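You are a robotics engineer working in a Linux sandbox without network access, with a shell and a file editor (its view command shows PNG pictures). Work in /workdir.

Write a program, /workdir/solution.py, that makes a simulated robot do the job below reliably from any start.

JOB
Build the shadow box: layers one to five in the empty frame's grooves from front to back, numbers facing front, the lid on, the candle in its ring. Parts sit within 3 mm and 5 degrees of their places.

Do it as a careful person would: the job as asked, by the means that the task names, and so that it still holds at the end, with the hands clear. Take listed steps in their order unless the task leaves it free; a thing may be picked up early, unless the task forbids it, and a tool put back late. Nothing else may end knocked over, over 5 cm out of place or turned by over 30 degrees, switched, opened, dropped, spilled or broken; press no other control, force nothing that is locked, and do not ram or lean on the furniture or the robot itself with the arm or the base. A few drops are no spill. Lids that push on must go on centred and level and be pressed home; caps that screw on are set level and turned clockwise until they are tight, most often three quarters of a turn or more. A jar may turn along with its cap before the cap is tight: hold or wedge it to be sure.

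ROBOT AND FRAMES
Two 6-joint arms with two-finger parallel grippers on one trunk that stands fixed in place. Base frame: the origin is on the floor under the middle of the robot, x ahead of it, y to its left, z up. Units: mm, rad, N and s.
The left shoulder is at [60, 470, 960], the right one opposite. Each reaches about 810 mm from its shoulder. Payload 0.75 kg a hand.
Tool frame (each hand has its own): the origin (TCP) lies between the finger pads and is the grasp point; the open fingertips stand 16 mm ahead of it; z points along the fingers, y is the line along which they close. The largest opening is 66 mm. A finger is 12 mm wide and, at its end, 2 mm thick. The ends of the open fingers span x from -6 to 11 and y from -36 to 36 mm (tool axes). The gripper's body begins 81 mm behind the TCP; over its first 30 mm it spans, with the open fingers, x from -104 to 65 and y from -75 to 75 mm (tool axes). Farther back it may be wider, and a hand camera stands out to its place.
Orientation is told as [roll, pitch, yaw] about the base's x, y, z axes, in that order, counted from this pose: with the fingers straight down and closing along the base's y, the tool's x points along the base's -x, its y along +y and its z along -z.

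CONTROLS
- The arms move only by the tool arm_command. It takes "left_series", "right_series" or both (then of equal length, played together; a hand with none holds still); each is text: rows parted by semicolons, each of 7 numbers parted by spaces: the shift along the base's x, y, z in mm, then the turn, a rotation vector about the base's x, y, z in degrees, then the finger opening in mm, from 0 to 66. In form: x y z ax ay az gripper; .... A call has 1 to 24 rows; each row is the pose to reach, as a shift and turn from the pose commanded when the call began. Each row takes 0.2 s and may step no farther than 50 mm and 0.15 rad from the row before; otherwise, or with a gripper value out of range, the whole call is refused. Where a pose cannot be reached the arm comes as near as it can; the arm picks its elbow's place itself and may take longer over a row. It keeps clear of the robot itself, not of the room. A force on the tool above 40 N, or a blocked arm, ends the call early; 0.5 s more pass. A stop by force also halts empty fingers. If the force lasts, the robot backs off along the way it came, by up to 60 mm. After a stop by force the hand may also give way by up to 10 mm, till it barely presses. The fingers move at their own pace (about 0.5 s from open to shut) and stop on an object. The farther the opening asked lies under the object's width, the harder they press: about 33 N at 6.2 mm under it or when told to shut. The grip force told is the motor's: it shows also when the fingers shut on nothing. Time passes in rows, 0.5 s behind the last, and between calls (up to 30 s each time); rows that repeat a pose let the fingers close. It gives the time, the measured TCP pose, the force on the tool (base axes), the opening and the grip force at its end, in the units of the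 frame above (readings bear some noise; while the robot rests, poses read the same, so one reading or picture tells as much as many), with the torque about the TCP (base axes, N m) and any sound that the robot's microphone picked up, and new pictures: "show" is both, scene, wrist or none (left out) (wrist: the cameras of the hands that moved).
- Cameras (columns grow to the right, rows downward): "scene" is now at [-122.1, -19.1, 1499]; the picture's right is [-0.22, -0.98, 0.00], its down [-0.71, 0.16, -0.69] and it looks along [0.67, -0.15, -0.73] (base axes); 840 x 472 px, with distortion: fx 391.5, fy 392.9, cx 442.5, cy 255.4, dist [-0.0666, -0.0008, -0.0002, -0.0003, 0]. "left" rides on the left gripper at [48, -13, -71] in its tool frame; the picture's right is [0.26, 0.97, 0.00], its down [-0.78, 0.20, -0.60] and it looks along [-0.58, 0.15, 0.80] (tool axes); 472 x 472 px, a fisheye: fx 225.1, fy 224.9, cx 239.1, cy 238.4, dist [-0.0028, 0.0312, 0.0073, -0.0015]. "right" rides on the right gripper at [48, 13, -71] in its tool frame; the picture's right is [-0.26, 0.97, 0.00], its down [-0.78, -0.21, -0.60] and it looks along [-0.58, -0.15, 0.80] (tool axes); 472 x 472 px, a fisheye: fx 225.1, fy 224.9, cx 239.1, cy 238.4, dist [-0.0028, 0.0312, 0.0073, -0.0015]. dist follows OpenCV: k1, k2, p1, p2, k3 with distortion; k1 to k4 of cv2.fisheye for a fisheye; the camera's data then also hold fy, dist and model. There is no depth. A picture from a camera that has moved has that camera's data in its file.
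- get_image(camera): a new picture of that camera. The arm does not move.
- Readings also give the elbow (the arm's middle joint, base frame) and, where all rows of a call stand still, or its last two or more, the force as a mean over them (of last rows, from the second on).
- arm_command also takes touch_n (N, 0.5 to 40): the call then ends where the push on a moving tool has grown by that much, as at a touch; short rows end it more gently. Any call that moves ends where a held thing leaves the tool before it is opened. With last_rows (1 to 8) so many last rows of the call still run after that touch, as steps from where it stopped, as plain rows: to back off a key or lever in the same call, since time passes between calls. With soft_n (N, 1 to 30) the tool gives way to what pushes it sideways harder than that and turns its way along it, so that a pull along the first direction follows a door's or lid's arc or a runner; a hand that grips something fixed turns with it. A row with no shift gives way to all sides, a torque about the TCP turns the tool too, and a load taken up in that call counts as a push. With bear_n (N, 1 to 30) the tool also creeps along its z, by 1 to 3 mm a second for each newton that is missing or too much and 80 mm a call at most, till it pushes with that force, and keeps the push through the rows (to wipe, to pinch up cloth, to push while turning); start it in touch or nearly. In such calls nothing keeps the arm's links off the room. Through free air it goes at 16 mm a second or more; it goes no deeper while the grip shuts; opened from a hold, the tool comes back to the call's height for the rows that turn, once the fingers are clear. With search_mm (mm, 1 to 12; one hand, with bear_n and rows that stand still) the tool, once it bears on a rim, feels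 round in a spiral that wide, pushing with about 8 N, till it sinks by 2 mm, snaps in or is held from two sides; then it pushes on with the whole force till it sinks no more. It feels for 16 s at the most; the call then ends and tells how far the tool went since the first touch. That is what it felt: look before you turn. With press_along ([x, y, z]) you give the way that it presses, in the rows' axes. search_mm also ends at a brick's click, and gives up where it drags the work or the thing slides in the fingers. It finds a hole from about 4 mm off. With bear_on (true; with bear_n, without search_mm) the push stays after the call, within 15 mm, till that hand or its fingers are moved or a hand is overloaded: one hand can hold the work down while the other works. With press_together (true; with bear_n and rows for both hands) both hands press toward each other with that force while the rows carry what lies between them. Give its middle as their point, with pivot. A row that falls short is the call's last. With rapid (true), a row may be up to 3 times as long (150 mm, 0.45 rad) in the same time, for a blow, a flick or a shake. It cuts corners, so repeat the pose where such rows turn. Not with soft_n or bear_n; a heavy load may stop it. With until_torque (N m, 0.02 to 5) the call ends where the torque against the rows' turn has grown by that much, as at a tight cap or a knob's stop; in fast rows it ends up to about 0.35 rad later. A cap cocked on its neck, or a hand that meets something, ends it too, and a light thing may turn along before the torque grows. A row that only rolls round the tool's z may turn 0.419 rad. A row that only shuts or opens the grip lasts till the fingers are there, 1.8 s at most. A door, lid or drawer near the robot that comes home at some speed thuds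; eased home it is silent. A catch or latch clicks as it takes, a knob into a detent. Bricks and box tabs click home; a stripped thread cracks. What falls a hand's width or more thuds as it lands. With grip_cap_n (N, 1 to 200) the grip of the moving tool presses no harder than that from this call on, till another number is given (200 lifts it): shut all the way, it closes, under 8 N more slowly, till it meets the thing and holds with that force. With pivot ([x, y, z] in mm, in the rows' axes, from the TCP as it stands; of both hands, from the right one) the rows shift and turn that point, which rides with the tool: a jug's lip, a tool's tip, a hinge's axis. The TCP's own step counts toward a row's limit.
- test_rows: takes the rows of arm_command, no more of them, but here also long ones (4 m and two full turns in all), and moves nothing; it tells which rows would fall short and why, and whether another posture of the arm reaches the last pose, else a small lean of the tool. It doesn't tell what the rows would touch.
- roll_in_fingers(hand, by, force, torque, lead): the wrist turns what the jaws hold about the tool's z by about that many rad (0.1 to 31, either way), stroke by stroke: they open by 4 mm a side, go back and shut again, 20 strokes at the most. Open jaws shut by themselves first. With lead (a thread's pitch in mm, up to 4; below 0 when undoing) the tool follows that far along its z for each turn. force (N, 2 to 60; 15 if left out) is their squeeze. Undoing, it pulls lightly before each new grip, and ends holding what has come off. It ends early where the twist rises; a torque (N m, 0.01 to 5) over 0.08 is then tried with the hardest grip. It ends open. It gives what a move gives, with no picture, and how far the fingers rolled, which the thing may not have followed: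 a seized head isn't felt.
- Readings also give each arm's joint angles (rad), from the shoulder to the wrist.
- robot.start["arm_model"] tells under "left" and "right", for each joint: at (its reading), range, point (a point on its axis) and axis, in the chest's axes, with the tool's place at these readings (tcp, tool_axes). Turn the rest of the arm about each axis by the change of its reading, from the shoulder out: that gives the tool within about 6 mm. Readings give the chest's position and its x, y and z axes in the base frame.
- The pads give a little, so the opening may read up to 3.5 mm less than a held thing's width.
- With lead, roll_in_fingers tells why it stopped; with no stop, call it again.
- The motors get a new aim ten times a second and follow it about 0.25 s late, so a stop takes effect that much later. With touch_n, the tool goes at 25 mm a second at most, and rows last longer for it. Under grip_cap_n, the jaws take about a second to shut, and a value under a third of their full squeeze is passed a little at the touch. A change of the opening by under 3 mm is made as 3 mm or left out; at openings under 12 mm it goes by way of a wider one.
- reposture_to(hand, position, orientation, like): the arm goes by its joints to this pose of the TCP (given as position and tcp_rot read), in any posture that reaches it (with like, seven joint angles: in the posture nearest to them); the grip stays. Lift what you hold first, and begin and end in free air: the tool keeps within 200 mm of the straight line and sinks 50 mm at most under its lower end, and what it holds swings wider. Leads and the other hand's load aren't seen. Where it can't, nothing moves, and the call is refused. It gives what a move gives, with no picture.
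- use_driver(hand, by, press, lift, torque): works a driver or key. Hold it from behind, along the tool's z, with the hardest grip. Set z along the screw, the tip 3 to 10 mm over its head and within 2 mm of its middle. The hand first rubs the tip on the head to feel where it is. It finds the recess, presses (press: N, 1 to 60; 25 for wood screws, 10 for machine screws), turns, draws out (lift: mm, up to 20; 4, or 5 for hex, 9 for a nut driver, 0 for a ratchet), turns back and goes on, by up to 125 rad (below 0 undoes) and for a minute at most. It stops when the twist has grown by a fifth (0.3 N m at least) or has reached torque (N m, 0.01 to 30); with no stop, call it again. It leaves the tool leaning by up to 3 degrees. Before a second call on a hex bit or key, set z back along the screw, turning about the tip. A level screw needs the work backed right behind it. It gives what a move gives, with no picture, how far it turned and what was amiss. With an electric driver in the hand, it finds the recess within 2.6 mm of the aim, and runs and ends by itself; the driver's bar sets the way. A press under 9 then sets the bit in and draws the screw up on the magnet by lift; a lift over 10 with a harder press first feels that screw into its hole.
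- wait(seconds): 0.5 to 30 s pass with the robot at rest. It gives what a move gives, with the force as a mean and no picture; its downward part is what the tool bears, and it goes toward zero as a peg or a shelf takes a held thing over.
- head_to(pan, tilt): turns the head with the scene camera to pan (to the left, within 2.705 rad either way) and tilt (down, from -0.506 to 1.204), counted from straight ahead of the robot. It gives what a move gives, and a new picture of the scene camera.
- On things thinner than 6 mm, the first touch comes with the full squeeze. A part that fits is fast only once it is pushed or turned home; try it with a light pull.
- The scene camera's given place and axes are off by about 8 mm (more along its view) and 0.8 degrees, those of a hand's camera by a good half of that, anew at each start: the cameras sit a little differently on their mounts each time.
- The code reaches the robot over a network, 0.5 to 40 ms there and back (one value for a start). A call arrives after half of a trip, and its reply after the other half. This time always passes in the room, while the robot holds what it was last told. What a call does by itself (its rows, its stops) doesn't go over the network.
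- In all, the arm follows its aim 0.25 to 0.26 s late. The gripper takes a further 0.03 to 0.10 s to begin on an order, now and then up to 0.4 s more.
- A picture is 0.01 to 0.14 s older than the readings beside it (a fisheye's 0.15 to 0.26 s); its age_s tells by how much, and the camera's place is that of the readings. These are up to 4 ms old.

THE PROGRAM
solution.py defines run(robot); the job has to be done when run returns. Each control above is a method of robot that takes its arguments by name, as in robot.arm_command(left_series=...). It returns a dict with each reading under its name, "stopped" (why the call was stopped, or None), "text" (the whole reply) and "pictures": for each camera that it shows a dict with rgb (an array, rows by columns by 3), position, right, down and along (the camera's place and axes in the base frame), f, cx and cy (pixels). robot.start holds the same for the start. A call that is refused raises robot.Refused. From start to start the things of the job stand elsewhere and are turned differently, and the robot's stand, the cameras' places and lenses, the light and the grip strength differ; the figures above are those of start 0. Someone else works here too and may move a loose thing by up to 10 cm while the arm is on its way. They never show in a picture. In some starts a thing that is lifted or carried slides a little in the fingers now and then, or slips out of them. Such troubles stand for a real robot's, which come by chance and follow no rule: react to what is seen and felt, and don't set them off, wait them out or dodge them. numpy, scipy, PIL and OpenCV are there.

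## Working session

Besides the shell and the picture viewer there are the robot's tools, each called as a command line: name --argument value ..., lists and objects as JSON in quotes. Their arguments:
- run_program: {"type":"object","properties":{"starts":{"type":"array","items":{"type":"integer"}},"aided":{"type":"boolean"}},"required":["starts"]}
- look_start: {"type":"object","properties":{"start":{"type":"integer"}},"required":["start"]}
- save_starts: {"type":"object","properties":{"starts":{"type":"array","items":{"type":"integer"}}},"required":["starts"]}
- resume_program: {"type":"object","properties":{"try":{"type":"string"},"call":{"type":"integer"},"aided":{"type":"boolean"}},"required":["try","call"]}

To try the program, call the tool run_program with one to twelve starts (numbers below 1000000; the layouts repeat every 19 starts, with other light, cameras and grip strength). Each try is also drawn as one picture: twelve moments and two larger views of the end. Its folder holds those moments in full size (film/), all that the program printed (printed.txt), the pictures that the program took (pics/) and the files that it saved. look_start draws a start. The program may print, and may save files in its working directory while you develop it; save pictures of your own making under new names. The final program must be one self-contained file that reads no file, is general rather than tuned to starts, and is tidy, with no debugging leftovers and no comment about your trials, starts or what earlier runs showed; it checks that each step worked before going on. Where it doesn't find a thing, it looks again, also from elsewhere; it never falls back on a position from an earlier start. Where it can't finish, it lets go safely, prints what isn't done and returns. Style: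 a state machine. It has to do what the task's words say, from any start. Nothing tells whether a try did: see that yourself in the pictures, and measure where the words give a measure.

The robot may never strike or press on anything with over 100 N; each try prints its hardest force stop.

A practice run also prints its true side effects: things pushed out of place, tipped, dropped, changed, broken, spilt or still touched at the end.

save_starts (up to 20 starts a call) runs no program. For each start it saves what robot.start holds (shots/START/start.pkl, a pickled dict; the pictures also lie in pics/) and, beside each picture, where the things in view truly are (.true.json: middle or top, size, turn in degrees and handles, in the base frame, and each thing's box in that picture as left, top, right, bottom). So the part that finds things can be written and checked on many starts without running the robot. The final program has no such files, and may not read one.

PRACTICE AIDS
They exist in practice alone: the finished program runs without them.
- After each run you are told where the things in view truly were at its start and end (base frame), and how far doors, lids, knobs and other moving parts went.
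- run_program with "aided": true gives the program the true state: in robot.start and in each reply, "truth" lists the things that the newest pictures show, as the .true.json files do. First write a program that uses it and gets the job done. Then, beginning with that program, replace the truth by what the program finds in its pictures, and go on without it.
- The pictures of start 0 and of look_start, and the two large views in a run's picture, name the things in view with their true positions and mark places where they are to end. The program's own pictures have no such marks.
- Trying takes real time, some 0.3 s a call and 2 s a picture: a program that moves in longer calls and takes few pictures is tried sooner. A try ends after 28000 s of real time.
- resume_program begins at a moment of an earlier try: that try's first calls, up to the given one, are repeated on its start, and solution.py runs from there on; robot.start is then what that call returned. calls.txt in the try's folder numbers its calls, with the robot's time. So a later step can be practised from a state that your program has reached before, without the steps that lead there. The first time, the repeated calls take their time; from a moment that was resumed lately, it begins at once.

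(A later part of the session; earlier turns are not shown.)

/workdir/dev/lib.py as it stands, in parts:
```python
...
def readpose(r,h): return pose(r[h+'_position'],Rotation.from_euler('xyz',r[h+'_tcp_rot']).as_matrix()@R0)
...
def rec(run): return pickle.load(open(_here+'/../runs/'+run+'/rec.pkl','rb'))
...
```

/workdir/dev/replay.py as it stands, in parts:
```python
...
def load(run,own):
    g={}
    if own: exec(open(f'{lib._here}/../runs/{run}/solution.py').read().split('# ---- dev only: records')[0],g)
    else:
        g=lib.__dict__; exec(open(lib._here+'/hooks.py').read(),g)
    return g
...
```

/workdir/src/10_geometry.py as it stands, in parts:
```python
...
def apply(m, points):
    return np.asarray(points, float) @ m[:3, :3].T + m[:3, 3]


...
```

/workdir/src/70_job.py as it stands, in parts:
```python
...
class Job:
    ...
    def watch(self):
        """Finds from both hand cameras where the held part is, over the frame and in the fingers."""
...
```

run_program --starts '[2,10]' --aided true

```text
start 2: the program ran to its end; ended at 1260 s after 622 calls; force stops 0; side effects: sb layer5 is still touched; picture: runs/013_start2/film.png
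truly, at the start (base frame, mm): empty shadow frame middle [296.0, 96.0, 802.0], turned -173.0 degrees; green scene layer middle [301.0, 243.0, 813.0], turned -91.0 degrees; red scene layer middle [361.0, 242.0, 813.0], turned -91.0 degrees; teal scene layer middle [241.0, 244.0, 813.0], turned -91.0 degrees; purple scene layer middle [331.0, 243.0, 813.0], turned -91.0 degrees; blue scene layer middle [266.0, 243.0, 813.0], turned -91.0 degrees; shadow frame lid middle [255.0, -119.0, 775.0], turned -91.0 degrees; battery candle middle [342.0, -112.0, 793.0], turned -163.0 degrees; teal project mat middle [296.0, 18.0, 744.0], turned -91.0 degrees; slotted layer holder middle [298.0, 243.0, 760.0], turned -91.0 degrees; rubber stamp middle [490.0, -140.0, 753.0], turned -84.0 degrees; glued sample scene middle [333.0, -294.0, 825.0], turned -91.0 degrees; card blank middle [520.0, 100.0, 741.0], turned -86.0 degrees; rubber stamp middle [550.0, -70.0, 753.0], turned -90.0 degrees; card blank middle [510.0, 460.0, 741.0], turned -91.0 degrees; card scrap middle [480.0, 300.0, 741.0], turned -170.0 degrees
truly, at the end (base frame, mm): empty shadow frame middle [282.0, 126.0, 802.0], turned -179.0 degrees; green scene layer middle [280.0, 169.0, 817.0], turned -179.0 degrees; red scene layer middle [281.0, 159.0, 817.0], turned -179.0 degrees; teal scene layer middle [280.0, 149.0, 817.0], turned -179.0 degrees; purple scene layer middle [282.0, 140.0, 817.0], turned -179.0 degrees; blue scene layer middle [281.0, 129.0, 823.0], turned -179.0 degrees; shadow frame lid middle [255.0, -119.0, 775.0], turned -91.0 degrees; battery candle middle [342.0, -112.0, 793.0], turned -163.0 degrees; teal project mat middle [296.0, 18.0, 744.0], turned -91.0 degrees; slotted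 layer holder middle [285.0, 254.0, 760.0], turned -89.0 degrees; card blank middle [520.0, 100.0, 741.0], turned -86.0 degrees; rubber stamp middle [490.0, -140.0, 753.0], turned -84.0 degrees; rubber stamp middle [550.0, -70.0, 753.0], turned -90.0 degrees; glued sample scene middle [333.0, -294.0, 825.0], turned -91.0 degrees; card scrap middle [480.0, 300.0, 741.0], turned -170.0 degrees; gift tag middle [683.0, 10.0, 741.0], turned -85.0 degrees
.5] hold [-0.2 -0.   1.2] [ 0.1 -1.2  0. ]
        TRUE-mine [-0.2 -0.5 -0.3] yaw 0 tilt 0
   [574] watch q [71 56 76] n [462 182 496] feet [ -0.7   0.3 101.8] rot [ 0.1 -0.  -0.1] hold [ 0.5 -0.1  1.6] [ 0.1 -1.4  0.1]
        TRUE-mine [ 0.6 -0.7 -0.6] yaw 0 tilt 1
   [577] watch q [69 53 73] n [481 180 524] feet [  0.8  -0.9 101.8] rot [-0.2  0.2 -0.1] hold [-0.1 -0.1  1.4] [ 0.1 -1.   0. ]
        TRUE-mine [-0.1 -0.8 -0.6] yaw 0 tilt 0
   [580] watch q [72 55 71] n [453 174 584] feet [-0.7  1.  99. ] rot [ 0.2 -0.1  0.3] hold [ 0.3 -0.1  2.3] [ 0.1 -1.3  0. ]
        TRUE-mine [-0.3 -0.2 -0.8] yaw 0 tilt 1
Trouble with layer 5: it cannot be lined up
[580 193s] back_off 5
[589 193s] begin 5
[589 193s] survey 5
   reg mat 0.99 sample 0.82 frame 0.87 lid 0.98 candle 1.00 holder 0.95 cam [  0.6   0.1   0.2   4.1   0.3 -14.8]
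[590 194s] carry 5
   reg mat 0.95 frame 0.78 3 0.58 cam [-0.2 -0.5 -0.2  1.7 -0.9 -0.3]
   [598] watch q [78 66 70] n [564 182 489] feet [  6.3  -7.8 134.6] rot [-0.4 -1.2  1. ] hold [-0.6  0.  -0.3] [ 0.1 -1.1 -0.1]
        TRUE-mine [-0.3 -0.2 -0.4] yaw 0 tilt 1
[598 197s] align 5
   [601] watch q [76 69 76] n [565 176 405] feet [ -2.4   5.3 125.8] rot [ 0.  0. -0.] hold [-0.1 -0.2  1.2] [ 0.2 -1.3 -0.1]
        TRUE-mine [ 0.4 -0.7 -0.6] yaw 0 tilt 1
   [604] watch q [77 63 69] n [568 178 458] feet [  0.2  -0.2 119.9] rot [ 0.9 -0.3 -0.6] hold [-0.3  0.  -0.2] [ 0.  -1.4  0.1]
        TRUE-mine [ 0.   0.6 -0.7] yaw 0 tilt 1
   [607] watch q [70 63 71] n [470 159 547] feet [  0.9  -0.1 101. ] rot [-0.8  0.1  0.4] hold [ 0.5 -0.1  1.6] [ 0.1 -1.5  0. ]
        TRUE-mine [-0.  -0.1 -0.8] yaw 0 tilt 0
   [610] watch q [70 57 79] n [467 147 482] feet [ -0.7  -0.2 100. ] rot [ 0.2  0.8 -0.2] hold [-0.3 -0.1  1.3] [ 0.1 -1.   0. ]
        TRUE-mine [-0.2 -0.1 -0.8] yaw 0 tilt 1
   [613] watch q [71 51 74] n [466 149 551] feet [ -0.4  -0.1 100.2] rot [-0.1 -0.3  0.1] hold [-0.1 -0.   1.1] [ 0.1 -1.2  0. ]
        TRUE-mine [-0.4 -0.5 -1. ] yaw 0 tilt 1
[613 202s] insert 5
   [616] watch q [73 77 66] n [491 164 684] feet [-0.1 -0.1 87.8] rot [-0.1 -0.4 -0. ] hold [ 0.  -0.   1.6] [ 0.1 -1.3  0.1]
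        TRUE-mine [ 0.5 -0.4 -0.6] yaw 0 tilt 1
   [619] watch q [74 83 73] n [ 490   56 1000] feet [-0.4 -0.1 47.5] rot [ 0.3 -0.  -0.1] hold [ 0.2 -0.   1.6] [ 0.  -1.1  0. ]
        TRUE-mine [ 0.3 -0.1 -0.3] yaw 0 tilt 1
Trouble with layer 5: it or the frame is not where it should be
[622 206s] give_up 5
Not done: layer 5, the lid, the candle

start 10: the program ran to its end; ended at 1631 s after 832 calls; force stops 0; side effects: sb layer3 is still touched; picture: runs/013_start10/film.png
truly, at the start (base frame, mm): empty shadow frame middle [341.0, -56.0, 802.0], turned -89.0 degrees; green scene layer middle [349.0, 129.0, 813.0], turned -89.0 degrees; red scene layer middle [409.0, 129.0, 813.0], turned -89.0 degrees; teal scene layer middle [289.0, 128.0, 813.0], turned -89.0 degrees; purple scene layer middle [379.0, 129.0, 813.0], turned -89.0 degrees; blue scene layer middle [314.0, 128.0, 813.0], turned -89.0 degrees; shadow frame lid middle [311.0, -234.0, 775.0], turned -89.0 degrees; battery candle middle [411.0, -216.0, 793.0], turned -179.0 degrees; slotted layer holder middle [346.0, 129.0, 760.0], turned -89.0 degrees; teal project mat middle [349.0, -96.0, 744.0], turned -89.0 degrees; glued sample scene middle [393.0, -408.0, 825.0], turned -89.0 degrees; card scrap middle [530.0, 150.0, 741.0], turned -170.0 degrees; rubber stamp middle [540.0, -290.0, 753.0], turned -84.0 degrees; rubber stamp middle [600.0, -220.0, 753.0], turned -90.0 degrees; card blank middle [570.0, -50.0, 741.0], turned -86.0 degrees; card blank middle [560.0, 310.0, 741.0], turned -91.0 degrees
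truly, at the end (base frame, mm): empty shadow frame middle [324.0, -36.0, 802.0], turned -95.0 degrees; green scene layer middle [280.0, -33.0, 817.0], turned -95.0 degrees; red scene layer middle [290.0, -33.0, 817.0], turned -95.0 degrees; teal scene layer middle [299.0, -43.0, 911.0], turned 84.0 degrees; purple scene layer middle [374.0, 136.0, 813.0], turned -88.0 degrees; blue scene layer middle [306.0, 134.0, 813.0], turned -88.0 degrees; shadow frame lid middle [311.0, -234.0, 775.0], turned -89.0 degrees; battery candle middle [411.0, -216.0, 793.0], turned -179.0 degrees; teal project mat middle [349.0, -96.0, 744.0], turned -89.0 degrees; slotted layer holder middle [340.0, 135.0, 760.0], turned -88.0 degrees; card blank middle [570.0, -50.0, 741.0], turned -86.0 degrees; card scrap middle [530.0, 150.0, 741.0], turned -170.0 degrees; glued sample scene middle [393.0, -408.0, 825.0], turned -89.0 degrees; rubber stamp middle [540.0, -290.0, 753.0], turned -84.0 degrees; rubber stamp middle [600.0, -220.0, 753.0], turned -90.0 degrees
0.1 113.7] rot [-0.   0.6  0.1] hold [-9.9 -0.   1. ] [ 0.1 12.1 -0. ]
        TRUE-mine [ 8.7  0.1 -0.5] yaw -180 tilt 1
   [797] watch q [51 79 75] n [519 256 370] feet [-1.2  0.  96.5] rot [-0.2  0.5 -0.3] hold [-9.7 -0.   0.8] [ 0.1 11.9  0. ]
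        TRUE-mine [ 7.7 -0.2 -0.3] yaw -180 tilt 0
   [800] watch q [51 78 76] n [516 260 373] feet [ 0.4 -0.8 96.5] rot [-0.2  0.3  0.2] hold [-9.8 -0.1  0.6] [ 0.  11.9  0. ]
        TRUE-mine [ 9.5 -0.1 -1.3] yaw -180 tilt 0
[800 259s] insert 3
   [803] watch q [50 79 72] n [516 261 392] feet [ 1.1 -0.7 95.4] rot [ 0.2 -0.8  0.1] hold [-10.1  -0.1   0.9] [ 0.  12.2  0. ]
        TRUE-mine [ 7.8  0.  -0.2] yaw -180 tilt 1
[804 260s] align 3
   [807] watch q [50 86 76] n [614 228 308] feet [  0.6   0.3 113.2] rot [-0.4  0.5  0.1] hold [-10.   -0.    0.8] [ 0.  12.2 -0. ]
        TRUE-mine [ 8.  -0.4 -1. ] yaw -180 tilt 0
   [810] watch q [51 77 74] n [519 256 371] feet [-1.5  0.3 96.5] rot [-0.2  0.6 -0.1] hold [-10.   -0.    1.1] [ 0.1 12.   0. ]
        TRUE-mine [ 8.  -0.4 -0.3] yaw -180 tilt 0
   [813] watch q [51 88 78] n [542 256 366] feet [ 0.   1.4 99.4] rot [ 0.1 -0.  -0. ] hold [-10.   -0.    1.2] [-0.  12.1  0. ]
        TRUE-mine [ 8.  -0.1 -0.2] yaw -180 tilt 1
   [816] watch q [49 87 74] n [542 262 399] feet [ -0.2  -1.2 100.1] rot [-0.2  0.1  0.1] hold [-10.   -0.1   1. ] [ 0.  12.2  0. ]
        TRUE-mine [ 8.3  0.2 -0.9] yaw -180 tilt 0
   [819] watch q [52 88 73] n [542 255 360] feet [  0.2  -0.4 101.5] rot [-0.1 -0.2  0. ] hold [-10.1   0.    1.2] [-0.1 12.2  0. ]
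        TRUE-mine [ 8.1  0.4 -1.2] yaw -180 tilt 1
[819 264s] insert 3
   [822] watch q [51 78 71] n [514 260 391] feet [ 1.2  0.3 95.2] rot [ 0.3 -1.1  0.1] hold [-10.2  -0.1   0.9] [ 0.  12.4  0. ]
        TRUE-mine [ 8.  -0.9  0. ] yaw -180 tilt 1
[823 265s] align 3
   [826] watch q [51 82 76] n [613 254 347] feet [ -0.8   1.1 115.2] rot [-0.   0.4  0.3] hold [-10.2  -0.    0.8] [ 0.1 12.4  0. ]
        TRUE-mine [ 8.5 -1.  -1. ] yaw -180 tilt 0
   [829] watch q [51 82 77] n [515 255 358] feet [-0.2 -0.5 96.8] rot [-0.5  0.5 -0.3] hold [-10.2  -0.1   1.1] [ 0.1 12.4  0. ]
        TRUE-mine [ 7.9 -0.8 -0.6] yaw -180 tilt 1
[829 267s] insert 3
   [832] watch q [51 72 74] n [514 258 369] feet [ 0.7  0.2 96.6] rot [-0.1  0.  -0.4] hold [-9.8 -0.   0.4] [-0.  12.1  0.1]
        TRUE-mine [ 8.4 -1.  -1.4] yaw 179 tilt 0
Trouble with layer 3: it does not go in
[832 268s] give_up 3
Not done: layer 3, layer 4, layer 5, the lid, the candle
```

```bash
cd /workdir && grep -v "TRUE-mine" runs/013_start2/printed.txt | cut -c1-170 | head -150
```

```text
[0 0s] begin 1
   mount left [ 44.   -9.9 -71.5] 1.00
   mount right [ 43.9  10.7 -63.6] 0.99
[5 0s] survey 1
   find mat True [280.4   4.1 744.5] -91
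   find sample True [ 315.8 -300.7  825. ] -91
   find frame True [282.3  80.  802. ] -174
   find lid True [ 239.6 -128.8  775.5] 89
   find candle True [ 325.  -122.9  793. ] 54
   find holder True [289.4 224.4 759.5] -92
[6 6s] read_numbers 1
   reg mat 0.99 frame 0.63 holder 0.70 1 0.82 2 0.71 3 0.93 4 0.87 5 0.13 cam [-1.8  1.4 -1.2 -0.9 20.   0.3]
   faces [(1, -91, 3), (2, -91, 3), (3, -92, 3), (4, -91, 3), (5, -91, -3)]
[9 8s] choose 1
   plan left tilt -0 release 8
[9 8s] reach 1
   reg mat 0.76 frame 0.74 holder 0.78 1 0.56 2 0.65 3 0.84 4 0.88 5 0.82 cam [ 0.2 -0.2 -0.4  0.2  1.5  1.1]
   [11] tool-grip [-5.3 -0.6 64.7] [1.2 1.5 0.1]
[11 10s] grasp 1
   reg mat 0.85 frame 0.79 holder 0.63 1 0.55 2 0.70 3 0.65 4 0.88 5 0.91 cam [ 0.2  0.1 -0.1 -0.1  1.3 -0.2]
   [13] tool-grip [ 5.1 -1.6 39.5] [-1.2 -0.8 -0.3]
   reg mat 0.90 frame 0.74 holder 0.62 1 0.54 2 0.60 3 0.68 4 0.86 5 0.92 cam [-0.1 -0.1  0.1  0.  -0.6 -1.1]
   [15] tool-grip [-0.6  0.3 28.5] [-0.5 -0.1  0.4]
   reg mat 0.72 frame 0.73 holder 0.57 1 0.56 2 0.57 3 0.60 4 0.87 5 0.78 cam [-0.5  0.2  0.2 -0.5 -1.7  1.4]
   [17] tool-grip [ 0.6 -0.7 -3.1] [ 0.7 -0.5 -0.3]
   reg mat 0.73 frame 0.73 holder 0.60 1 0.57 2 0.68 3 0.58 4 0.89 5 0.80 cam [ 0.1 -0.   0.  -0.4  0.3  0.1]
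   [19] tool-grip [ 0.2 -0.6  0.1] [-0.2  0.2 -0.3]
   grip left 0.0 -> 0.4
[20 14s] lift 1
[21 14s] carry 1
   reg mat 0.80 frame 0.80 holder 0.50 3 0.21 5 0.63 cam [ -4.    0.4   7.2   5.6   7.7 -22.2]
   [27] watch q [80 90 69] n [684 195 318] feet [  0.6   1.2 145.4] rot [ 0.8 -1.7  0.5] hold [-0.1 -0.  -1.5] [ 0.  -0.5  0.1]
[27 16s] align 1
   [30] watch q [81 86 70] n [685 270 321] feet [ -2.    2.7 124.8] rot [ 0.4  0.7 -0.7] hold [-0.5 -0.  -1.3] [-0.  -0.4  0. ]
   [33] watch q [78 86 67] n [685 276 314] feet [  0.3  -1.1 119.1] rot [-0.3 -0.2 -0. ] hold [-0.4  0.  -1.6] [-0.  -0.3 -0. ]
   [36] watch q [80 79 68] n [693 302 325] feet [ -0.8  -0.9 101.7] rot [-0.5  0.1 -0.2] hold [-2.8 -0.1 -1.3] [0.3 0.8 0.2]
   [39] watch q [79 80 71] n [608 294 332] feet [ 0.8  0.6 99.4] rot [ 0.2 -0.2  0.6] hold [-3.2  0.  -1.1] [0.  0.9 0. ]
   [42] watch q [79 76 67] n [612 262 330] feet [  0.4   1.  100.9] rot [ 0.2  0.2 -0.1] hold [-3.2  0.  -1.2] [0.1 1.1 0. ]
[42 20s] insert 1
   [45] watch q [81 76 68] n [566 296 341] feet [ 0.6  0.4 88.7] rot [ 0.1  0.2 -0. ] hold [-2.9 -0.  -1. ] [0.1 1.1 0. ]
   [48] watch q [77 61 65] n [659 105 348] feet [ 0.4  0.3 46. ] rot [ 0.4  0.3 -0.3] hold [-2.  -0.  -0.8] [ 0.  1. -0.]
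   [51] watch q [81 69 59] n [582  49 372] feet [3.7 0.7 7.6] rot [ 0.2  0.  -0.2] hold [-3.9 -0.  -0.2] [ 0.   0.6 -0. ]
[51 23s] release 1
   grip left 12.0 -> 12.5
[53 23s] check 1
   reg mat 0.80 frame 0.76 1 0.19 holder 0.56 5 0.65 cam [-0.2 -0.1 -0.1  0.3 -0.4 -0.1]
   grip left 66.0 -> 65.7
[59 24s] survey 2
   reg mat 0.89 sample 0.78 frame 0.86 lid 1.00 candle 1.00 holder 0.80 2 0.73 3 0.94 4 0.85 5 0.85 cam [  0.5   0.    0.4  -0.9   4.1 -18.2]
[60 25s] choose 2
   plan left tilt -15 release 4
[60 25s] reach 2
   reg mat 0.79 frame 0.74 1 0.82 holder 0.77 2 0.76 3 0.69 4 0.90 5 0.67 cam [ 0.4  0.4 -0.2  0.7 -2.2 -0.1]
   [63] tool-grip [-6.2  7.4 73.4] [ 0.2  0.4 -1.6]
[63 26s] grasp 2
   reg mat 0.95 frame 0.60 holder 0.86 2 0.89 3 0.87 4 0.98 5 0.68 cam [ 0.   0.2  0.3 -0.7  0.6 -0.9]
   [65] tool-grip [ 3.4 -3.2 32.5] [-0.7 -0.4  0.4]
   reg mat 0.96 frame 0.63 holder 0.87 2 0.87 3 0.84 4 0.97 5 0.74 cam [ 0.1  0.   0.1  0.1 -0.  -0.6]
   [67] tool-grip [ 0.2  0.7 27.2] [0.3 0.1 0. ]
   reg mat 0.97 frame 0.70 holder 0.85 2 0.84 3 0.87 4 0.96 5 0.68 cam [-0.2  0.   0.  -0.3 -0.7  0.4]
   [69] tool-grip [-0.2 -1.2  0.4] [ 0.  -0.2  0.1]
   grip left 0.0 -> 0.4
[70 30s] lift 2
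[71 30s] carry 2
   reg mat 0.75 frame 0.75 1 0.20 lid 0.94 holder 0.47 5 0.49 cam [-0.1 -0.9 -0.1 -1.2  4.8  0.1]
   [77] watch q [73 80 69] n [713 224 209] feet [  2.5   6.4 149.9] rot [ 1.5 -1.4  1.6] hold [ 0.7 -0.  -1.5] [ 0.1  0.1 -0.1]
[77 32s] align 2
   [80] watch q [73 73 73] n [711 200 236] feet [ -0.5   1.2 121.5] rot [ 0.3 -0.5 -0.6] hold [ 0.9 -0.  -1. ] [-0.  -0.3  0. ]
   [83] watch q [76 61 74] n [629 283 252] feet [  0.2  -0.1 102.1] rot [-0.1 -0.1 -0. ] hold [ 1.  -0.1 -0.9] [-0.  -0.4  0.1]
[83 34s] insert 2
   [86] watch q [76 71 74] n [605 235 266] feet [-0.2  0.3 87.7] rot [0.1 0.1 0.1] hold [ 1.  -0.  -0.7] [-0.1 -0.3 -0. ]
   [89] watch q [80 78 69] n [634 137 342] feet [-0.  -0.3 45.5] rot [-0.1  0.4  0.3] hold [ 0.5 -0.1 -0.3] [ 0. -0. -0.]
   [92] watch q [80 56 70] n [661  70 471] feet [-0.3  0.3  4.4] rot [0.3 0.6 0.2] hold [ 0.7 -0.  -1. ] [ 0.  -0.6  0. ]
[92 37s] release 2
   grip left 12.0 -> 12.5
[94 37s] check 2
   reg mat 0.81 frame 0.75 2 0.53 lid 0.97 holder 0.54 cam [-0.1  0.2  0.2 -0.6 -0.1  0. ]
   grip left 66.0 -> 65.7
[100 38s] survey 3
   reg mat 0.98 sample 0.79 frame 0.83 lid 0.99 candle 1.00 holder 0.89 3 0.97 4 0.81 5 0.87 cam [  0.5   0.1   0.5  -1.9   3.4 -18.5]
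[101 39s] choose 3
   plan left tilt -0 release 8
[101 40s] reach 3
   reg mat 0.70 frame 0.78 1 0.73 holder 0.79 3 0.85 4 0.84 5 0.71 cam [ 0.6 -0.7 -0.9  1.5  3.1  0.1]
   [103] tool-grip [-1.4 -0.5 78.7] [ 0.9  0.  -0.3]
[103 41s] grasp 3
   reg mat 0.56 frame 0.80 holder 0.82 3 0.79 4 0.88 5 0.88 cam [ 0.  -0.2  0.1 -0.1  0.9 -1.1]
   [105] tool-grip [-1.1  0.4 28.5] [ 0.1 -0.2  0. ]
   reg mat 0.69 frame 0.80 holder 0.80 3 0.80 4 0.68 5 0.84 cam [-0.  -0.2 -0.1 -0.4  0.4 -0.2]
   [107] tool-grip [0.3 0.4 1.1] [ 0.1  0.2 -0.1]
   grip left 0.0 -> 0.4
[108 43s] lift 3
[109 43s] carry 3
   reg mat 0.92 frame 0.82 2 0.13 holder 0.74 cam [-0.3  0.  -0.2  1.7 -2.6 -0.8]
   [116] watch q [81 91 48] n [624 255 538] feet [ -0.8   0.5 141.2] rot [ 0.3 -1.5  1.5] hold [-1.  -0.1 -0.7] [ 0.2 -0.5 -0.1]
[116 45s] align 3
   [119] watch q [81 90 50] n [624 311 467] feet [ -2.9   3.6 126.2] rot [ 0.7  0.5 -0.5] hold [-1.1 -0.1 -0.4] [ 0.1 -0.4 -0.1]
   [122] watch q [80 87 65] n [624 295 445] feet [ -0.1   0.7 120.5] rot [ 0.2 -0.3  0.1] hold [-1. -0. -1.] [-0.1 -0.6  0. ]
   [125] watch q [83 84 66] n [534 200 496] feet [  0.2  -1.5 100.5] rot [-0.3  0.3 -0.2] hold [-0.9 -0.  -0.7] [ 0.  -0.4  0. ]
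   [128] watch q [83 79 66] n [525 167 516] feet [ -0.7   1.6 101.1] rot [0.2 0.1 0.5] hold [-1.  -0.  -0.6] [-0.  -0.3 -0.1]
   [131] watch q [83 81 56] n [534 201 609] feet [  0.7  -1.5 101. ] rot [ 0.2 -0.2 -0.3] hold [-0.8 -0.  -0.6] [ 0.  -0.5  0. ]
   [134] watch q [83 80 52] n [526 173 646] feet [-0.6  0.7 99.9] rot [-0.2  0.1  0.2] hold [-0.9 -0.  -0.6] [ 0.  -0.4 -0.1]
   [137] watch q [83 82 67] n [532 202 514] feet [  0.8  -0.1 100.9] rot [-0.1 -0.1  0. ] hold [-0.9 -0.  -0.6] [ 0.  -0.5 -0. ]
   [140] watch q [83 82 67] n [525 175 493] feet [ -0.2   0.1 100.3] rot [ 0.2  0.1 -0.3] hold [-1.1 -0.  -0.5] [-0.  -0.3 -0.1]
[140 53s] insert 3
   [143] watch q [84 83 67] n [515 186 532] feet [-0.  -0.4 89.1] rot [ 0.1  0.5 -0.2] hold [-1.4 -0.1 -0.7] [ 0.1  0.1 -0. ]
   [146] watch q [86 69 67] n [563  94 701] feet [-0.3  0.1 45.1] rot [ 0.2  0.6 -0.1] hold [-1.1  0.  -0. ] [-0.   0.2  0. ]
   [149] watch q [82 58 64] n [582  52 934] feet [ 0.5  0.  10.4] rot [ 0.2  0.4 -0. ] hold [-0.8 -0.  -1.1] [ 0.  -0.3  0. ]
[149 55s] release 3
   grip left 12.0 -> 12.5
[151 55s] check 3
   reg mat 0.95 frame 0.85 3 0.52 holder 0.79 5 0.90 cam [-0.1 -0.1  0.1  0.4 -0.1 -0.4]
   grip left 66.0 -> 65.7
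[157 56s] survey 4
   reg mat 0.98 sample 0.78 frame 0.83 lid 0.99 candle 1.00 holder 0.90 4 0.82 5 0.96 cam [  0.6   0.1   0.4  -1.9   4.  -18. ]
[158 57s] choose 4
   plan left tilt -15 release 4
[158 58s] reach 4
   reg mat 0.76 frame 0.66 1 0.30 2 0.15 3 0.29 holder 0.72 4 0.94 5 0.72 cam [ 0.1 -0.7  0.  -0.2  0.4  0.6]
   [160] tool-grip [-3.7  1.2 72. ] [ 1.7 -0.1  0.2]
[160 59s] grasp 4
   reg mat 0.81 frame 0.60 1 0.19 2 0.25 holder 0.73 4 0.92 5 0.62 cam [ 0.1  0.2  0.  -0.4  0.4  0.1]
   [162] tool-grip [ 2.3 -0.9 30.9] [-0.6 -0.   0. ]
   reg mat 0.81 frame 0.57 1 0.21 2 0.31 holder 0.77 4 0.92 5 0.67 cam [-0.1  0.1  0.1 -0.5 -0.5  0.2]
   [164] tool-grip [ 0.9 -0.4 28.8] [-0.2 -0.4  0.2]
   reg mat 0.82 frame 0.45 1 0.23 2 0.08 holder 0.84 4 0.91 5 0.76 cam [ 0.1 -0.1 -0.1  0.4  0.3 -0.6]
   [166] tool-grip [-1.  -0.5  0.5] [ 0.2  0.2 -0.5]
   grip left 0.0 -> 0.4
[167 61s] lift 4
[168 61s] carry 4
   reg mat 0.77 frame 0.79 2 0.30 lid 0.98 cam [ 0.2 -0.4  0.1 -1.7  1.8 -0.8]
   [174] watch q [79 80 56] n [650 162 433] feet [  1.6  -0.8 144.8] rot [ 0.1 -2.4  0.6] hold [ 0.1  0.  -0.5] [ 0.  -0.3 -0.1]
[174 64s] align 4
   [177] watch q [77 85 71] n [649 170 379] feet [ -1.6   3.3 124.7] rot [ 0.9  0.1 -0.6] hold [-0.4  0.1 -0.7] [-0.1 -0.4 -0.1]
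   [180] watch q [76 80 72] n [648 180 405] feet [ -0.2   1.5 119.5] rot [ 0.2 -0.  -0.2] hold [-0.1  0.1 -0.3] [-0.2 -0.5  0.1]
   [183] watch q [74 74 70] n [545 266 491] feet [  0.7  -1.3 101. ] rot [-0.   0.2  0.5] hold [-0.5  0.1 -0.4] [-0.2 -0.3 -0. ]
   [186] watch q [74 71 69] n [538 243 482] feet [  0.    1.1 100.3] rot [ 0.1 -0.2 -0.3] hold [-0.7  0.1 -0.5] [-0.1 -0.2 -0.1]
   [189] watch q [73 73 71] n [549 261 466] feet [  0.1  -0.5 101.5] rot [-0.1 -0.1 -0. ] hold [-0.3  0.1 -0.5] [-0.2 -0.4  0.1]
[189 68s] insert 4
   [192] watch q [77 62 68] n [513 188 565] feet [ 0.4 -0.4 88.2] rot [-0.1  0.2  0.2] hold [-0.5  0.1 -0.5] [-0.  -0.2 -0.1]
   [195] watch q [81 73 77] n [582 111 791] feet [-0.4  0.  45.6] rot [-0.2  0.7  0.2] hold [-0.5  0.1  0.2] [-0.   0.2 -0.1]
Trouble with layer 4: it or the frame is not where it should be
[198 71s] back_off 4
[209 72s] begin 4
[209 72s] survey 4
   reg mat 0.99 sample 0.79 frame 0.82 lid 0.99 candle 1.00 holder 0.90 5 0.96 cam [  0.5   0.2   0.6  -0.6   1.8 -16.9]
[210 72s] carry 4
   reg mat 0.77 frame 0.78 2 0.32 lid 0.97 cam [ 0.1 -0.3 -0.  -0.3  0.9 -0.9]
   [217] watch q [77 85 61] n [653 194 489] feet [  4.3  -4.4 136. ] rot [-1.  -1.7  0.5] hold [-0.1  0.1 -0.4] [ 0.  -0.3 -0.1]
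[217 75s] align 4
```

```bash
cd /workdir && ls -la --time-style=full-iso runs/013_start2 runs/013_start10 | cut -c30-; grep -n "Trouble\|^\[" runs/013_start10/printed.txt | awk '{printf "%s | ", $0} END {print ""}' | cut -c1-3500
```

```text
  4096 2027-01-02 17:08:59.249114668 +0000 .
  4096 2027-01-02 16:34:20.161015275 +0000 ..
 19230 1970-01-01 00:00:00.000000000 +0000 calls.txt
  4096 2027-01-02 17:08:59.197114666 +0000 film
453202 1970-01-01 00:00:00.000000000 +0000 film.png
 36864 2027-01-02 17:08:13.964081734 +0000 pics
 44817 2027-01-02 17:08:14.769112542 +0000 printed.txt
531934 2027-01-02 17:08:15.073112556 +0000 rec.pkl
553486 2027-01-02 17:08:15.081112557 +0000 snaps.pkl
 70137 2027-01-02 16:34:20.166278523 +0000 solution.py



  4096 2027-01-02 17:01:08.961092186 +0000 .
  4096 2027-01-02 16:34:20.161015275 +0000 ..
 14285 1970-01-01 00:00:00.000000000 +0000 calls.txt
  4096 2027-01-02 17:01:08.917092183 +0000 film
446351 1970-01-01 00:00:00.000000000 +0000 film.png
 20480 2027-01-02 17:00:22.205745950 +0000 pics
 29262 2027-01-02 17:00:23.445090010 +0000 printed.txt
843237 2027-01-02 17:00:23.813090027 +0000 rec.pkl
521481 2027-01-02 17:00:23.821090028 +0000 snaps.pkl
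 70137 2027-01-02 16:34:20.030274971 +0000 solution.py
1:[0 0s] begin 1 | 4:[4 0s] survey 1 | 11:[5 6s] read_numbers 1 | 14:[9 8s] choose 1 | 16:[9 9s] reach 1 | 19:[13 10s] grasp 1 | 27:[20 13s] lift 1 | 28:[21 13s] carry 1 | 32:[28 15s] align 1 | 47:[49 22s] insert 1 | 54:[58 24s] release 1 | 56:[60 24s] check 1 | 59:[67 26s] survey 2 | 61:[68 27s] choose 2 | 63:[68 28s] reach 2 | 66:[70 29s] grasp 2 | 74:[77 32s] lift 2 | 75:[78 32s] carry 2 | 79:[86 34s] align 2 | 84:[92 36s] insert 2 | 91:[101 39s] release 2 | 93:[103 39s] check 2 | 96:[110 41s] survey 3 | 98:[111 42s] choose 3 | 100:[111 42s] reach 3 | 103:[113 43s] grasp 3 | 113:[122 48s] lift 3 | 114:[123 48s] carry 3 | 118:[132 50s] align 3 | 125:[141 52s] insert 3 | 130:[148 54s] align 3 | 137:[157 57s] insert 3 | 142:[164 59s] align 3 | 147:[170 60s] insert 3 | 152:[177 62s] align 3 | 163:[192 67s] insert 3 | 168:[199 69s] align 3 | 187:Trouble with layer 3: it cannot be lined up | 188:[226 78s] back_off 3 | 189:[234 78s] begin 3 | 190:[234 78s] survey 3 | 192:[235 79s] carry 3 | 196:[243 82s] align 3 | 201:[249 84s] insert 3 | 206:[256 86s] align 3 | 221:[277 92s] insert 3 | 226:[284 94s] align 3 | 239:[302 101s] insert 3 | 244:[309 103s] align 3 | 255:[324 108s] insert 3 | 260:[331 111s] align 3 | 273:[349 117s] insert 3 | 278:Trouble with layer 3: it does not go in | 279:[355 120s] back_off 3 | 280:[366 120s] begin 3 | 281:[366 120s] survey 3 | 283:[367 121s] carry 3 | 287:[375 124s] align 3 | 296:[387 128s] insert 3 | 301:[394 131s] align 3 | 308:[403 133s] insert 3 | 313:[410 136s] align 3 | 326:[428 142s] insert 3 | 331:[435 145s] align 3 | 336:[441 146s] insert 3 | 341:[448 149s] align 3 | 354:[466 155s] insert 3 | 357:Trouble with layer 3: it does not go in | 358:[469 156s] back_off 3 | 359:[478 157s]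 begin 3 | 360:[478 157s] survey 3 | 362:[479 158s] carry 3 | 366:[487 161s] align 3 | 375:[499 165s] insert 3 | 380:[506 168s] align 3 | 397:[530 175s] insert 3 | 402:[537 177s] align 3 | 413:[552 183s] insert 3 | 418:[559 185s] align 3 | 423:[565 187s] insert 3 | 428:[572 189s] align 3 | 439:[587 194s] insert 3 | 444:Trouble with layer 3: it does not go in | 445:[593 197s] back_off 3 | 446:[603 198s] begin 3 | 447:[603 198s] survey 3 | 449:[604 200s] carry 3 | 453:[612 204s] align 3 | 466:[630 210s] insert 3 | 471:[637 212s] align 3 | 482:[652 216s] insert 3 | 487:[659 218s] align 3 | 496:[671 222s] insert 3 | 501:[678 224s] align 3 | 510:[690 228s] insert 3 | 517:[700 231s] align 3 | 530:[718 237s] insert 3 | 535:Trouble with layer 3: it does not go in | 536:[724 239s] back_off 3 | 537:[735 242s] begin 3 | 538:[735 242s] survey 3 | 540:[736 243s] carry 3 | 542:Trouble with layer 3: it or the frame is not where it should be | 543:[746 246s] back_off 3 | 544:[754 246s] begin 3 | 545:[754 246s] survey 3 | 547:[755 247s] carry 3 | 551:[765 250s] align 3 | 560:[777 253s] insert 3 | 563:[781 254s] align 3 | 568:[787 256s] insert 3 | 571:[791 257s] align 3 | 578:[800 259s] insert 3 | 581:[804 260s] align 3 | 592:[819 264s] insert 3 | 595:[823 265s] align 3 | 600:[829 267s] insert 3 | 603:Trouble with layer 3: it does not go in | 604:[832 268s] give_up 3 | 
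```

```bash
cd /workdir && grep -v "TRUE-mine" runs/013_start10/printed.txt | cut -c1-170 | head -60
```

```text
[0 0s] begin 1
   mount left [ 43.9 -13.  -66.4] 1.00
   mount right [ 42.6   9.2 -68.9] 1.00
[4 0s] survey 1
   find mat True [ 356.5 -100.   744.5] 91
   find sample True [ 400.3 -408.7  825. ] -89
   find frame True [348.  -58.6 802. ] -89
   find lid True [ 318.2 -235.6  775.5] 91
   find candle True [ 418.6 -218.4  793. ] -98
   find holder True [356.  125.4 759.5] -89
[5 6s] read_numbers 1
   reg mat 0.92 frame 0.76 holder 0.75 1 0.81 2 0.76 3 0.92 4 0.86 5 0.21 cam [-0.   3.4  0.9  9.2  1.  -1.5]
   faces [(1, -89, 3), (2, -89, 3), (3, 91, 3), (4, -89, 3), (5, -89, -3)]
[9 8s] choose 1
   plan left tilt -20 release 12
[9 9s] reach 1
   reg mat 0.97 frame 0.96 holder 0.84 1 0.69 2 0.78 3 0.83 4 0.87 5 0.91 cam [-1.   1.2  0.3  0.4 -2.5  1.8]
   [13] tool-grip [-5.8 -2.5 73.3] [-2.9 -0.9 -0.7]
[13 10s] grasp 1
   reg mat 0.98 frame 1.00 holder 0.82 1 0.79 2 0.89 3 0.67 4 0.85 5 0.82 cam [ 0.2 -0.  -0.  -0.6  0.7  0.4]
   [15] tool-grip [ 3.  -1.1 31.6] [ 0.8  0.8 -0. ]
   reg mat 0.98 frame 0.98 holder 0.79 1 0.67 2 0.88 3 0.71 4 0.78 5 0.85 cam [-0.  -0.   0.   0.1 -0.1  0.2]
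   [17] tool-grip [ 0.3 -0.7 28.2] [ 0.2 -0.3  0.1]
   reg mat 1.00 frame 0.93 holder 0.82 1 0.75 2 0.89 3 0.65 4 0.97 5 0.84 cam [-0.1 -0.1  0.   0.8 -0.2 -0.6]
   [19] tool-grip [ 1.1 -0.4  0.6] [-0.2  0.1 -0.4]
   grip left 0.0 -> 0.7
[20 13s] lift 1
[21 13s] carry 1
   reg mat 0.98 frame 0.89 lid 0.99 candle 1.00 holder 0.88 2 0.65 3 0.92 4 0.88 5 0.95 cam [ 1.2  0.3 -2.4 -2.6 -3.8 -2.2]
   [28] watch q [88 94 70] n [670 314 219] feet [  2.2   3.7 147.8] rot [ 1.3 -0.5  0. ] hold [ 0.8 -0.1 -0.6] [0.3 0.  0. ]
[28 15s] align 1
   [31] watch q [87 92 71] n [568 259 260] feet [  3.3   4.2 126.4] rot [ 0.1 -0.4  0.2] hold [ 0.5 -0.2 -0.7] [0.2 0.  0. ]
   [34] watch q [87 92 70] n [480 266 264] feet [ -1.7   1.3 118.3] rot [ 0.2  0.1 -0. ] hold [ 0.5 -0.2 -1. ] [ 0.2  0.  -0. ]
   [37] watch q [86 89 75] n [451 246 354] feet [  0.1  -1.6 102.5] rot [ 0.  -0.2 -0.2] hold [ 0.5 -0.2 -1.1] [ 0.1  0.  -0. ]
   [40] watch q [86 91 73] n [469 253 368] feet [  1.    2.3 100.8] rot [0.  0.  0.2] hold [ 0.5 -0.2 -1.5] [ 0.2 -0.  -0.1]
   [43] watch q [84 87 75] n [498 261 360] feet [ -1.4  -2.  100.1] rot [-0.1  0.2 -0.1] hold [ 0.5 -0.3 -1.3] [ 0.1 -0.   0. ]
   [46] watch q [86 91 74] n [463 244 350] feet [  1.8   0.3 100.5] rot [ 0.  -0.2  0.1] hold [ 0.8 -0.2 -1. ] [ 0.2 -0.1 -0. ]
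   [49] watch q [86 90 74] n [456 242 398] feet [ -0.3   0.9 101.1] rot [ 0.1  0.  -0.1] hold [ 0.7 -0.3 -1.3] [ 0.1 -0.1 -0. ]
[49 22s] insert 1
   [52] watch q [85 89 75] n [559 177 394] feet [-0.7 -0.  87.3] rot [ 0.1  0.  -0. ] hold [ 0.5 -0.2 -1. ] [ 0.1 -0.   0. ]
   [55] watch q [89 91 76] n [454 159 488] feet [-0.2 -0.3 45.8] rot [ 0.1 -0.  -0.3] hold [ 0.2 -0.2 -1. ] [ 0.  -0.   0.1]
   [58] watch q [88 87 73] n [509  63 644] feet [-0.1 -0.6 12.8] rot [-0.1 -0.2 -0.2] hold [ 0.  -0.1 -1.6] [ 0.1  0.1 -0. ]
[58 24s] release 1
   grip left 12.0 -> 11.6
[60 24s] check 1
   reg mat 1.00 frame 0.89 1 0.78 lid 1.00 candle 1.00 holder 0.87 2 0.62 3 0.93 4 0.88 5 0.87 cam [ 0.2  0.   0.  -0.1  0.6  0.2]
   grip left 66.0 -> 65.6
[67 26s] survey 2
   reg mat 0.99 sample 0.82 frame 0.82 lid 0.95 candle 1.00 holder 0.81 2 0.60 3 0.79 4 0.75 5 0.89 cam [-0.  -0.3  0.3  2.9 -2.2 -8.7]
[68 27s] choose 2
   plan left tilt -25 release 16
[68 28s] reach 2
   reg mat 0.99 frame 0.84 holder 0.79 2 0.66 3 0.61 4 0.98 5 0.85 cam [-0.7  0.1 -0.1  0.5  1.3 -0.1]
   [70] tool-grip [-6.8  3.4 71.9] [-1.8 -2.  -0. ]
[70 29s] grasp 2
   reg mat 1.00 frame 0.90 holder 0.76 2 0.79 3 0.34 4 0.84 5 0.76 cam [ 0.1  0.1  0.2 -0.6 -0.   0.3]
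   [72] tool-grip [ 4.3 -0.5 31.9] [ 0.9  0.7 -0.2]
   reg mat 1.00 frame 0.91 holder 0.75 2 0.81 3 0.46 4 0.84 5 0.64 cam [ 0.   0.   0.  -0.3 -0.1  0.1]
   [74] tool-grip [-0.3  0.4 28.1] [ 0.1 -0.2  0.4]
   reg mat 0.99 frame 0.96 holder 0.74 2 0.78 3 0.31 4 0.82 5 0.75 cam [ 0.2 -0.   0.1  0.   0.9  0.3]
```

```bash
cd /workdir && grep "cmd" runs/011_start9/printed.txt | cut -c1-200; cd dev; cat > t23.py <<'E'
from replay import *
run=sys.argv[1]
L=rec(run); import re
lines=open(f'../runs/{run}/printed.txt').read().split('\n')
sn=pickle.load(open(f'../runs/{run}/snaps.pkl','rb'))
for ln in lines:
    m=re.match(r'\s+\[(\d+)\] watch.*feet \[(.*?)\]',ln)
    if not m: continue
    k=int(m[1]); feet=np.array(m[2].split(),float)
    if not int(sys.argv[2])<=k<=int(sys.argv[3]): continue
    s=[x for x in sn if x['call']<k][-1]; h=s['plan']['hand']; r=L[k-2][2]
    if h+'_position' not in r: continue
    T=readpose(r,h); F=s['things']['frame']; p=apply(inverse(F)@T@inverse(s['plan']['grip']),[0,0,0])
    print(k,s['state'],'seen',feet,'seen-read',(feet-p).round(2),'force',r[h+'_contact_force'])
E
OMP_NUM_THREADS=1 python t23.py 013_start10 28 60;  OMP_NUM_THREADS=1 python t23.py 013_start2 116 150
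```

```text
A cmd [0.  1.4] seen-cmd [-1.11, -8.59, 1.64] read-cmd [-0.93, -1.3, 1.55] dq [ 0.2 -2.4 -2.5 -2.5  8.8 -1.2]
A cmd [ 1.3 -0.6] seen-cmd [-1.74, -6.35, 1.49] read-cmd [-1.75, -0.62, 0.85] dq [ 3.1 -2.8  0.4 -2.4  6.2  2.7]
A cmd [ 1.  -0.3] seen-cmd [-0.66, -7.09, 1.77] read-cmd [-0.11, -0.88, 1.35] dq [ 0.3  1.  -6.  -2.4  8.7  3.9]
A cmd [-1.4  0.8] seen-cmd [-2.66, -7.99, 0.06] read-cmd [-1.9, -1.5, -0.36] dq [-0.2 -1.4  2.5 -0.9  5.3 -2. ]
A cmd [-0.5  0.9] seen-cmd [-1.81, -8.15, 1.06] read-cmd [-1.29, 0.18, 0.62] dq [ 1.4 -2.1  0.2  1.1  3.6  0.2]
A cmd [-0.1 -1.1] seen-cmd [-1.45, -6.4, 0.44] read-cmd [-0.67, -1.26, 0.15] dq [ 0.6 -0.  -0.6 -3.4  5.  -0.6]
A cmd [-0.9 -0.7] seen-cmd [-1.48, -6.67, 1.82] read-cmd [-0.84, -0.56, 1.22] dq [-0.9  0.8 -5.7  0.8 10.2 -2. ]
B cmd [-0.7 -0. ] seen-cmd [-1.37, -7.2, 1.93] read-cmd [-0.5, -0.52, 1.8] dq [ 3.1 -3.5 -1.7 -4.6  5.5  0.2]
B cmd [1.4 0.7] seen-cmd [-2.05, -7.33, 1.52] read-cmd [-1.28, -0.51, 0.67] dq [ 1.6 -3.1  1.4 -1.2  3.6 -0.1]
B cmd [-0.7 -1. ] seen-cmd [-1.62, -6.6, -1.12] read-cmd [-0.88, -2.24, -1.42] dq [-0.5  2.   2.1 -3.9  2.9  3.3]
B cmd [ 0.  -1.2] seen-cmd [-1.36, -6.36, 2.04] read-cmd [-0.66, -1.12, 1.37] dq [-0.7 -3.  -1.2 -1.3  6.1 -1.4]
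B cmd [0.8 0.3] seen-cmd [-1.05, -7.52, 1.93] read-cmd [-0.12, -0.82, 1.31] dq [-0.4 -1.8 -2.3 -1.8  5.1 -0.9]
B cmd [-1.4  0.1] seen-cmd [-1.62, -7.48, 0.75] read-cmd [-0.84, -1.22, 0.26] dq [-2.1 -0.4 -0.8  0.3  5.7 -4.2]
B cmd [-1.3  0.4] seen-cmd [-1.03, -7.26, 1.91] read-cmd [-0.37, -0.91, 1.33] dq [ 2.  -1.1 -3.1 -4.4  6.8  2. ]
D cmd [ 0.3 -0.7] seen-cmd [-1.4, -6.76, 1.63] read-cmd [-0.68, -1.67, 0.72] dq [ 0.6 -2.7  0.9 -4.4  4.4  0.6]
D cmd [0. 0.] seen-cmd [-0.64, -7.52, 2.07] read-cmd [0.09, -2.33, 1.31] dq [-0.4 -3.3 -0.1 -6.4  4.9  0. ]
D cmd [-1.1  1. ] seen-cmd [0.35, -8.34, 2.03] read-cmd [1.18, -2.85, 1.61] dq [-3.4 -1.6 -3.3 -6.4  6.4 -2.9]
D cmd [ 0.9 -0.9] seen-cmd [-0.56, -6.59, 2.08] read-cmd [0.35, -1.55, 1.21] dq [ 1.2 -1.1 -2.5 -6.3  5.   3.6]
D cmd [-0.9 -1.3] seen-cmd [-0.2, -6.52, 1.81] read-cmd [0.63, -2.01, 1.2] dq [-0.4 -1.1 -2.4 -6.3  5.   2.1]
D cmd [1.1 1.1] seen-cmd [-0.47, -8.57, 1.91] read-cmd [0.53, -2.71, 1.01] dq [-1.9 -2.4 -0.2 -6.3  4.   0.6]
D cmd [-0.7 -1.5] seen-cmd [-0.62, -6.01, 2.03] read-cmd [0.48, -1.39, 1.4] dq [ 1.3 -0.6 -3.7 -6.3  5.8  3.8]
C cmd [0.7 1. ] seen-cmd [-1.35, -8.26, 1.65] read-cmd [-0.58, -1.37, 1.01] dq [-0.6 -3.4  0.7 -1.7  3.7  3.8]
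C cmd [-0.9  0.4] seen-cmd [-1.48, -7.66, 0.8] read-cmd [-0.78, -1.36, 0.42] dq [ 0.4  0.5 -2.2 -2.7  6.9  4.1]
C cmd [ 1.4 -1. ] seen-cmd [-0.57, -6.41, 2.01] read-cmd [0.19, -1.4, 1.32] dq [-0.5 -0.6 -3.7 -3.5  6.4  3.3]
C cmd [ 1.2 -0.2] seen-cmd [-1.37, -7.24, 0.41] read-cmd [-0.32, -2.31, -0.06] dq [-2.8 -0.9  1.1 -2.4  3.6  0.7]
C cmd [-1.4  0.5] seen-cmd [-1.25, -7.79, 0.94] read-cmd [-0.59, -1.21, 0.78] dq [-0.9  0.9 -4.2 -1.4  8.7 -1.6]
C cmd [1.  1.2] seen-cmd [-0.26, -8.48, 1.73] read-cmd [0.63, -1.74, 1.21] dq [-3.7 -1.3 -2.6 -1.9  5.  -4.2]
C cmd [-0.8  0.8] seen-cmd [-0.61, -7.97, 1.3] read-cmd [0.25, -2.08, 0.66] dq [-1.8  1.4 -4.  -4.2  7.5  0.2]
31 align seen [  3.3   4.2 126.4] seen-read [12.68 -3.91 -7.38] force [-0.1, -0.8, 2.7]
34 align seen [ -1.7   1.3 118.3] seen-read [12.87 -4.29 -7.54] force [1.1, -0.8, 1.3]
37 align seen [  0.1  -1.6 102.5] seen-read [12.75 -4.56 -7.38] force [-0.3, -0.2, 1.4]
40 align seen [  1.    2.3 100.8] seen-read [12.46 -4.05 -7.49] force [0.4, -0.5, 1.8]
43 align seen [ -1.4  -2.  100.1] seen-read [12.64 -4.4  -7.36] force [0.7, -1.6, 2.3]
46 align seen [  1.8   0.3 100.5] seen-read [12.43 -4.53 -7.28] force [-0.9, -0.6, 1.3]
49 align seen [ -0.3   0.9 101.1] seen-read [12.58 -4.04 -7.29] force [-0.3, -0.3, 1.6]
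52 insert seen [-0.7 -0.  87.3] seen-read [12.47 -4.44 -7.29] force [0.7, -1.0, 2.1]
55 insert seen [-0.2 -0.3 45.8] seen-read [12.28 -4.74 -7.59] force [0.3, 0.2, 2.3]
58 insert seen [-0.1 -0.6 12.8] seen-read [11.98 -4.81 -7.4 ] force [0.7, -0.2, 0.7]
119 align seen [ -2.9   3.6 126.2] seen-read [ 16.03 -16.6  -10.59] force [1.1, -0.1, 2.0]
122 align seen [ -0.1   0.7 120.5] seen-read [ 15.86 -16.26 -10.18] force [0.3, -1.5, 2.7]
125 align seen [  0.2  -1.5 100.5] seen-read [ 15.67 -16.74 -10.32] force [0.5, -1.0, 1.4]
128 align seen [ -0.7   1.6 101.1] seen-read [ 15.34 -16.58 -10.47] force [0.5, 0.3, 1.6]
131 align seen [  0.7  -1.5 101. ] seen-read [ 15.87 -16.54 -10.36] force [0.4, -0.1, 1.7]
134 align seen [-0.6  0.7 99.9] seen-read [ 15.64 -16.44 -10.3 ] force [-0.1, -0.4, 2.2]
137 align seen [  0.8  -0.1 100.9] seen-read [ 15.57 -16.54 -10.58] force [1.1, -0.5, 2.9]
140 align seen [ -0.2   0.1 100.3] seen-read [ 15.45 -16.38 -10.47] force [0.3, -0.4, 2.1]
143 insert seen [-0.  -0.4 89.1] seen-read [ 15.37 -16.75 -10.17] force [0.4, -0.7, 1.4]
146 insert seen [-0.3  0.1 45.1] seen-read [ 14.2  -16.69 -10.36] force [1.1, 0.0, 1.1]
149 insert seen [ 0.5  0.  10.4] seen-read [ 14.95 -16.8   -9.16] force [0.8, -1.3, 1.8]
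```

```bash
cd /workdir/dev && sed -n 112,135p ../runs/013_start10/printed.txt | cut -c1-170; time OMP_NUM_THREADS=1 python replay.py 013_start10 132 141 | tail -8
```

```text
   grip left 0.0 -> 0.5
[122 48s] lift 3
[123 48s] carry 3
   reg mat 0.98 frame 0.71 1 0.76 2 0.40 lid 0.97 candle 0.71 holder 0.89 4 0.80 cam [ 0.1 -0.1  0.   0.5  1.1  1. ]
   [132] watch q [70 95 85] n [700 176 219] feet [ -2.1  -0.3 150.2] rot [-1.6  3.3  0. ] hold [ 1.2 -0.  -0.3] [ 0.2 -0.9 -0. ]
        TRUE-mine [ 0.4  0.3 -0.9] yaw -180 tilt 3
[132 50s] align 3
   [135] watch q [69 87 80] n [627 273 309] feet [ -3.6   1.5 106.1] rot [-1.2  1.7  0.3] hold [ 1.2  0.  -0.3] [-0.  -1.   0.1]
        TRUE-mine [ 0.5 -0.1 -0.9] yaw -180 tilt 2
   [138] watch q [69 80 84] n [701 272 235] feet [  0.2   0.4 117. ] rot [0.4 0.  0.2] hold [ 1.  -0.  -0.4] [ 0.1 -0.8  0.1]
        TRUE-mine [ 0.4  0.6 -0.8] yaw -180 tilt 1
   [141] watch q [72 88 78] n [624 272 255] feet [  0.2  -1.2 105. ] rot [-0.4 -0.1 -0.1] hold [ 1.3  0.  -0.4] [-0. -1.  0.]
        TRUE-mine [ 0.4  0.4 -0.9] yaw -180 tilt 0
[141 52s] insert 3
   [144] watch q [70 80 72] n [589 303 355] feet [-0.9 -1.  88.4] rot [-0.  -0.3 -0. ] hold [ 0.8 -0.  -0.2] [ 0.3 -0.8 -0. ]
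        TRUE-mine [-0.3  0.6 -1.2] yaw -180 tilt 0
   [147] watch q [75 74 82] n [659 194 446] feet [ 1.  -0.5 58.8] rot [ 0.4 -1.5 -0.3] hold [ 0.5  0.  -0.2] [-0.  -0.7  0. ]
        TRUE-mine [ 0.1  0.4 -0.6] yaw -180 tilt 2
[148 54s] align 3
   [151] watch q [70 89 82] n [718 258 257] feet [  7.1   4.8 122.7] rot [ 0.6 -1.6  0.4] hold [ 0.5 -0.  -0.4] [0.1 0.5 0.1]
        TRUE-mine [ 0.2  0.2 -0.4] yaw -180 tilt 2
   [154] watch q [68 89 88] n [719 265 230] feet [ -0.   -0.5 124.6] rot [ 0.1 -0.4  0.2] hold [ 0.7 -0.  -0.5] [ 0.1  0.4 -0. ]
        TRUE-mine [-0.   0.1 -0.4] yaw -180 tilt 1
   [157] watch q [70 86 76] n [612 219 286] feet [ 0.1 -0.5 99.3] rot [-0.1  0.3 -0.5] hold [ 0.8 -0.  -0.2] [0.  0.3 0. ]
[132 3s] align 3
   [135] watch q [69 87 80] n [627 273 309] feet [ -3.6   1.5 106.1] rot [-1.2  1.7  0.3] hold [ 1.2  0.  -0.3] [-0.  -1.   0.1]
        TRUE-mine [ 0.5 -0.1 -0.9] yaw -180 tilt 2
   [138] watch q [69 80 84] n [701 272 235] feet [  0.2   0.4 117. ] rot [0.4 0.  0.2] hold [ 1.  -0.  -0.4] [ 0.1 -0.8  0.1]
        TRUE-mine [ 0.4  0.6 -0.8] yaw -180 tilt 1
   [141] watch q [72 88 78] n [624 272 255] feet [  0.2  -1.2 105. ] rot [-0.4 -0.1 -0.1] hold [ 1.3  0.  -0.4] [-0. -1.  0.]
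        TRUE-mine [ 0.4  0.4 -0.9] yaw -180 tilt 0
[141 6s] insert 3
real	0m6.597s
user	0m6.168s
sys	0m0.432s
```

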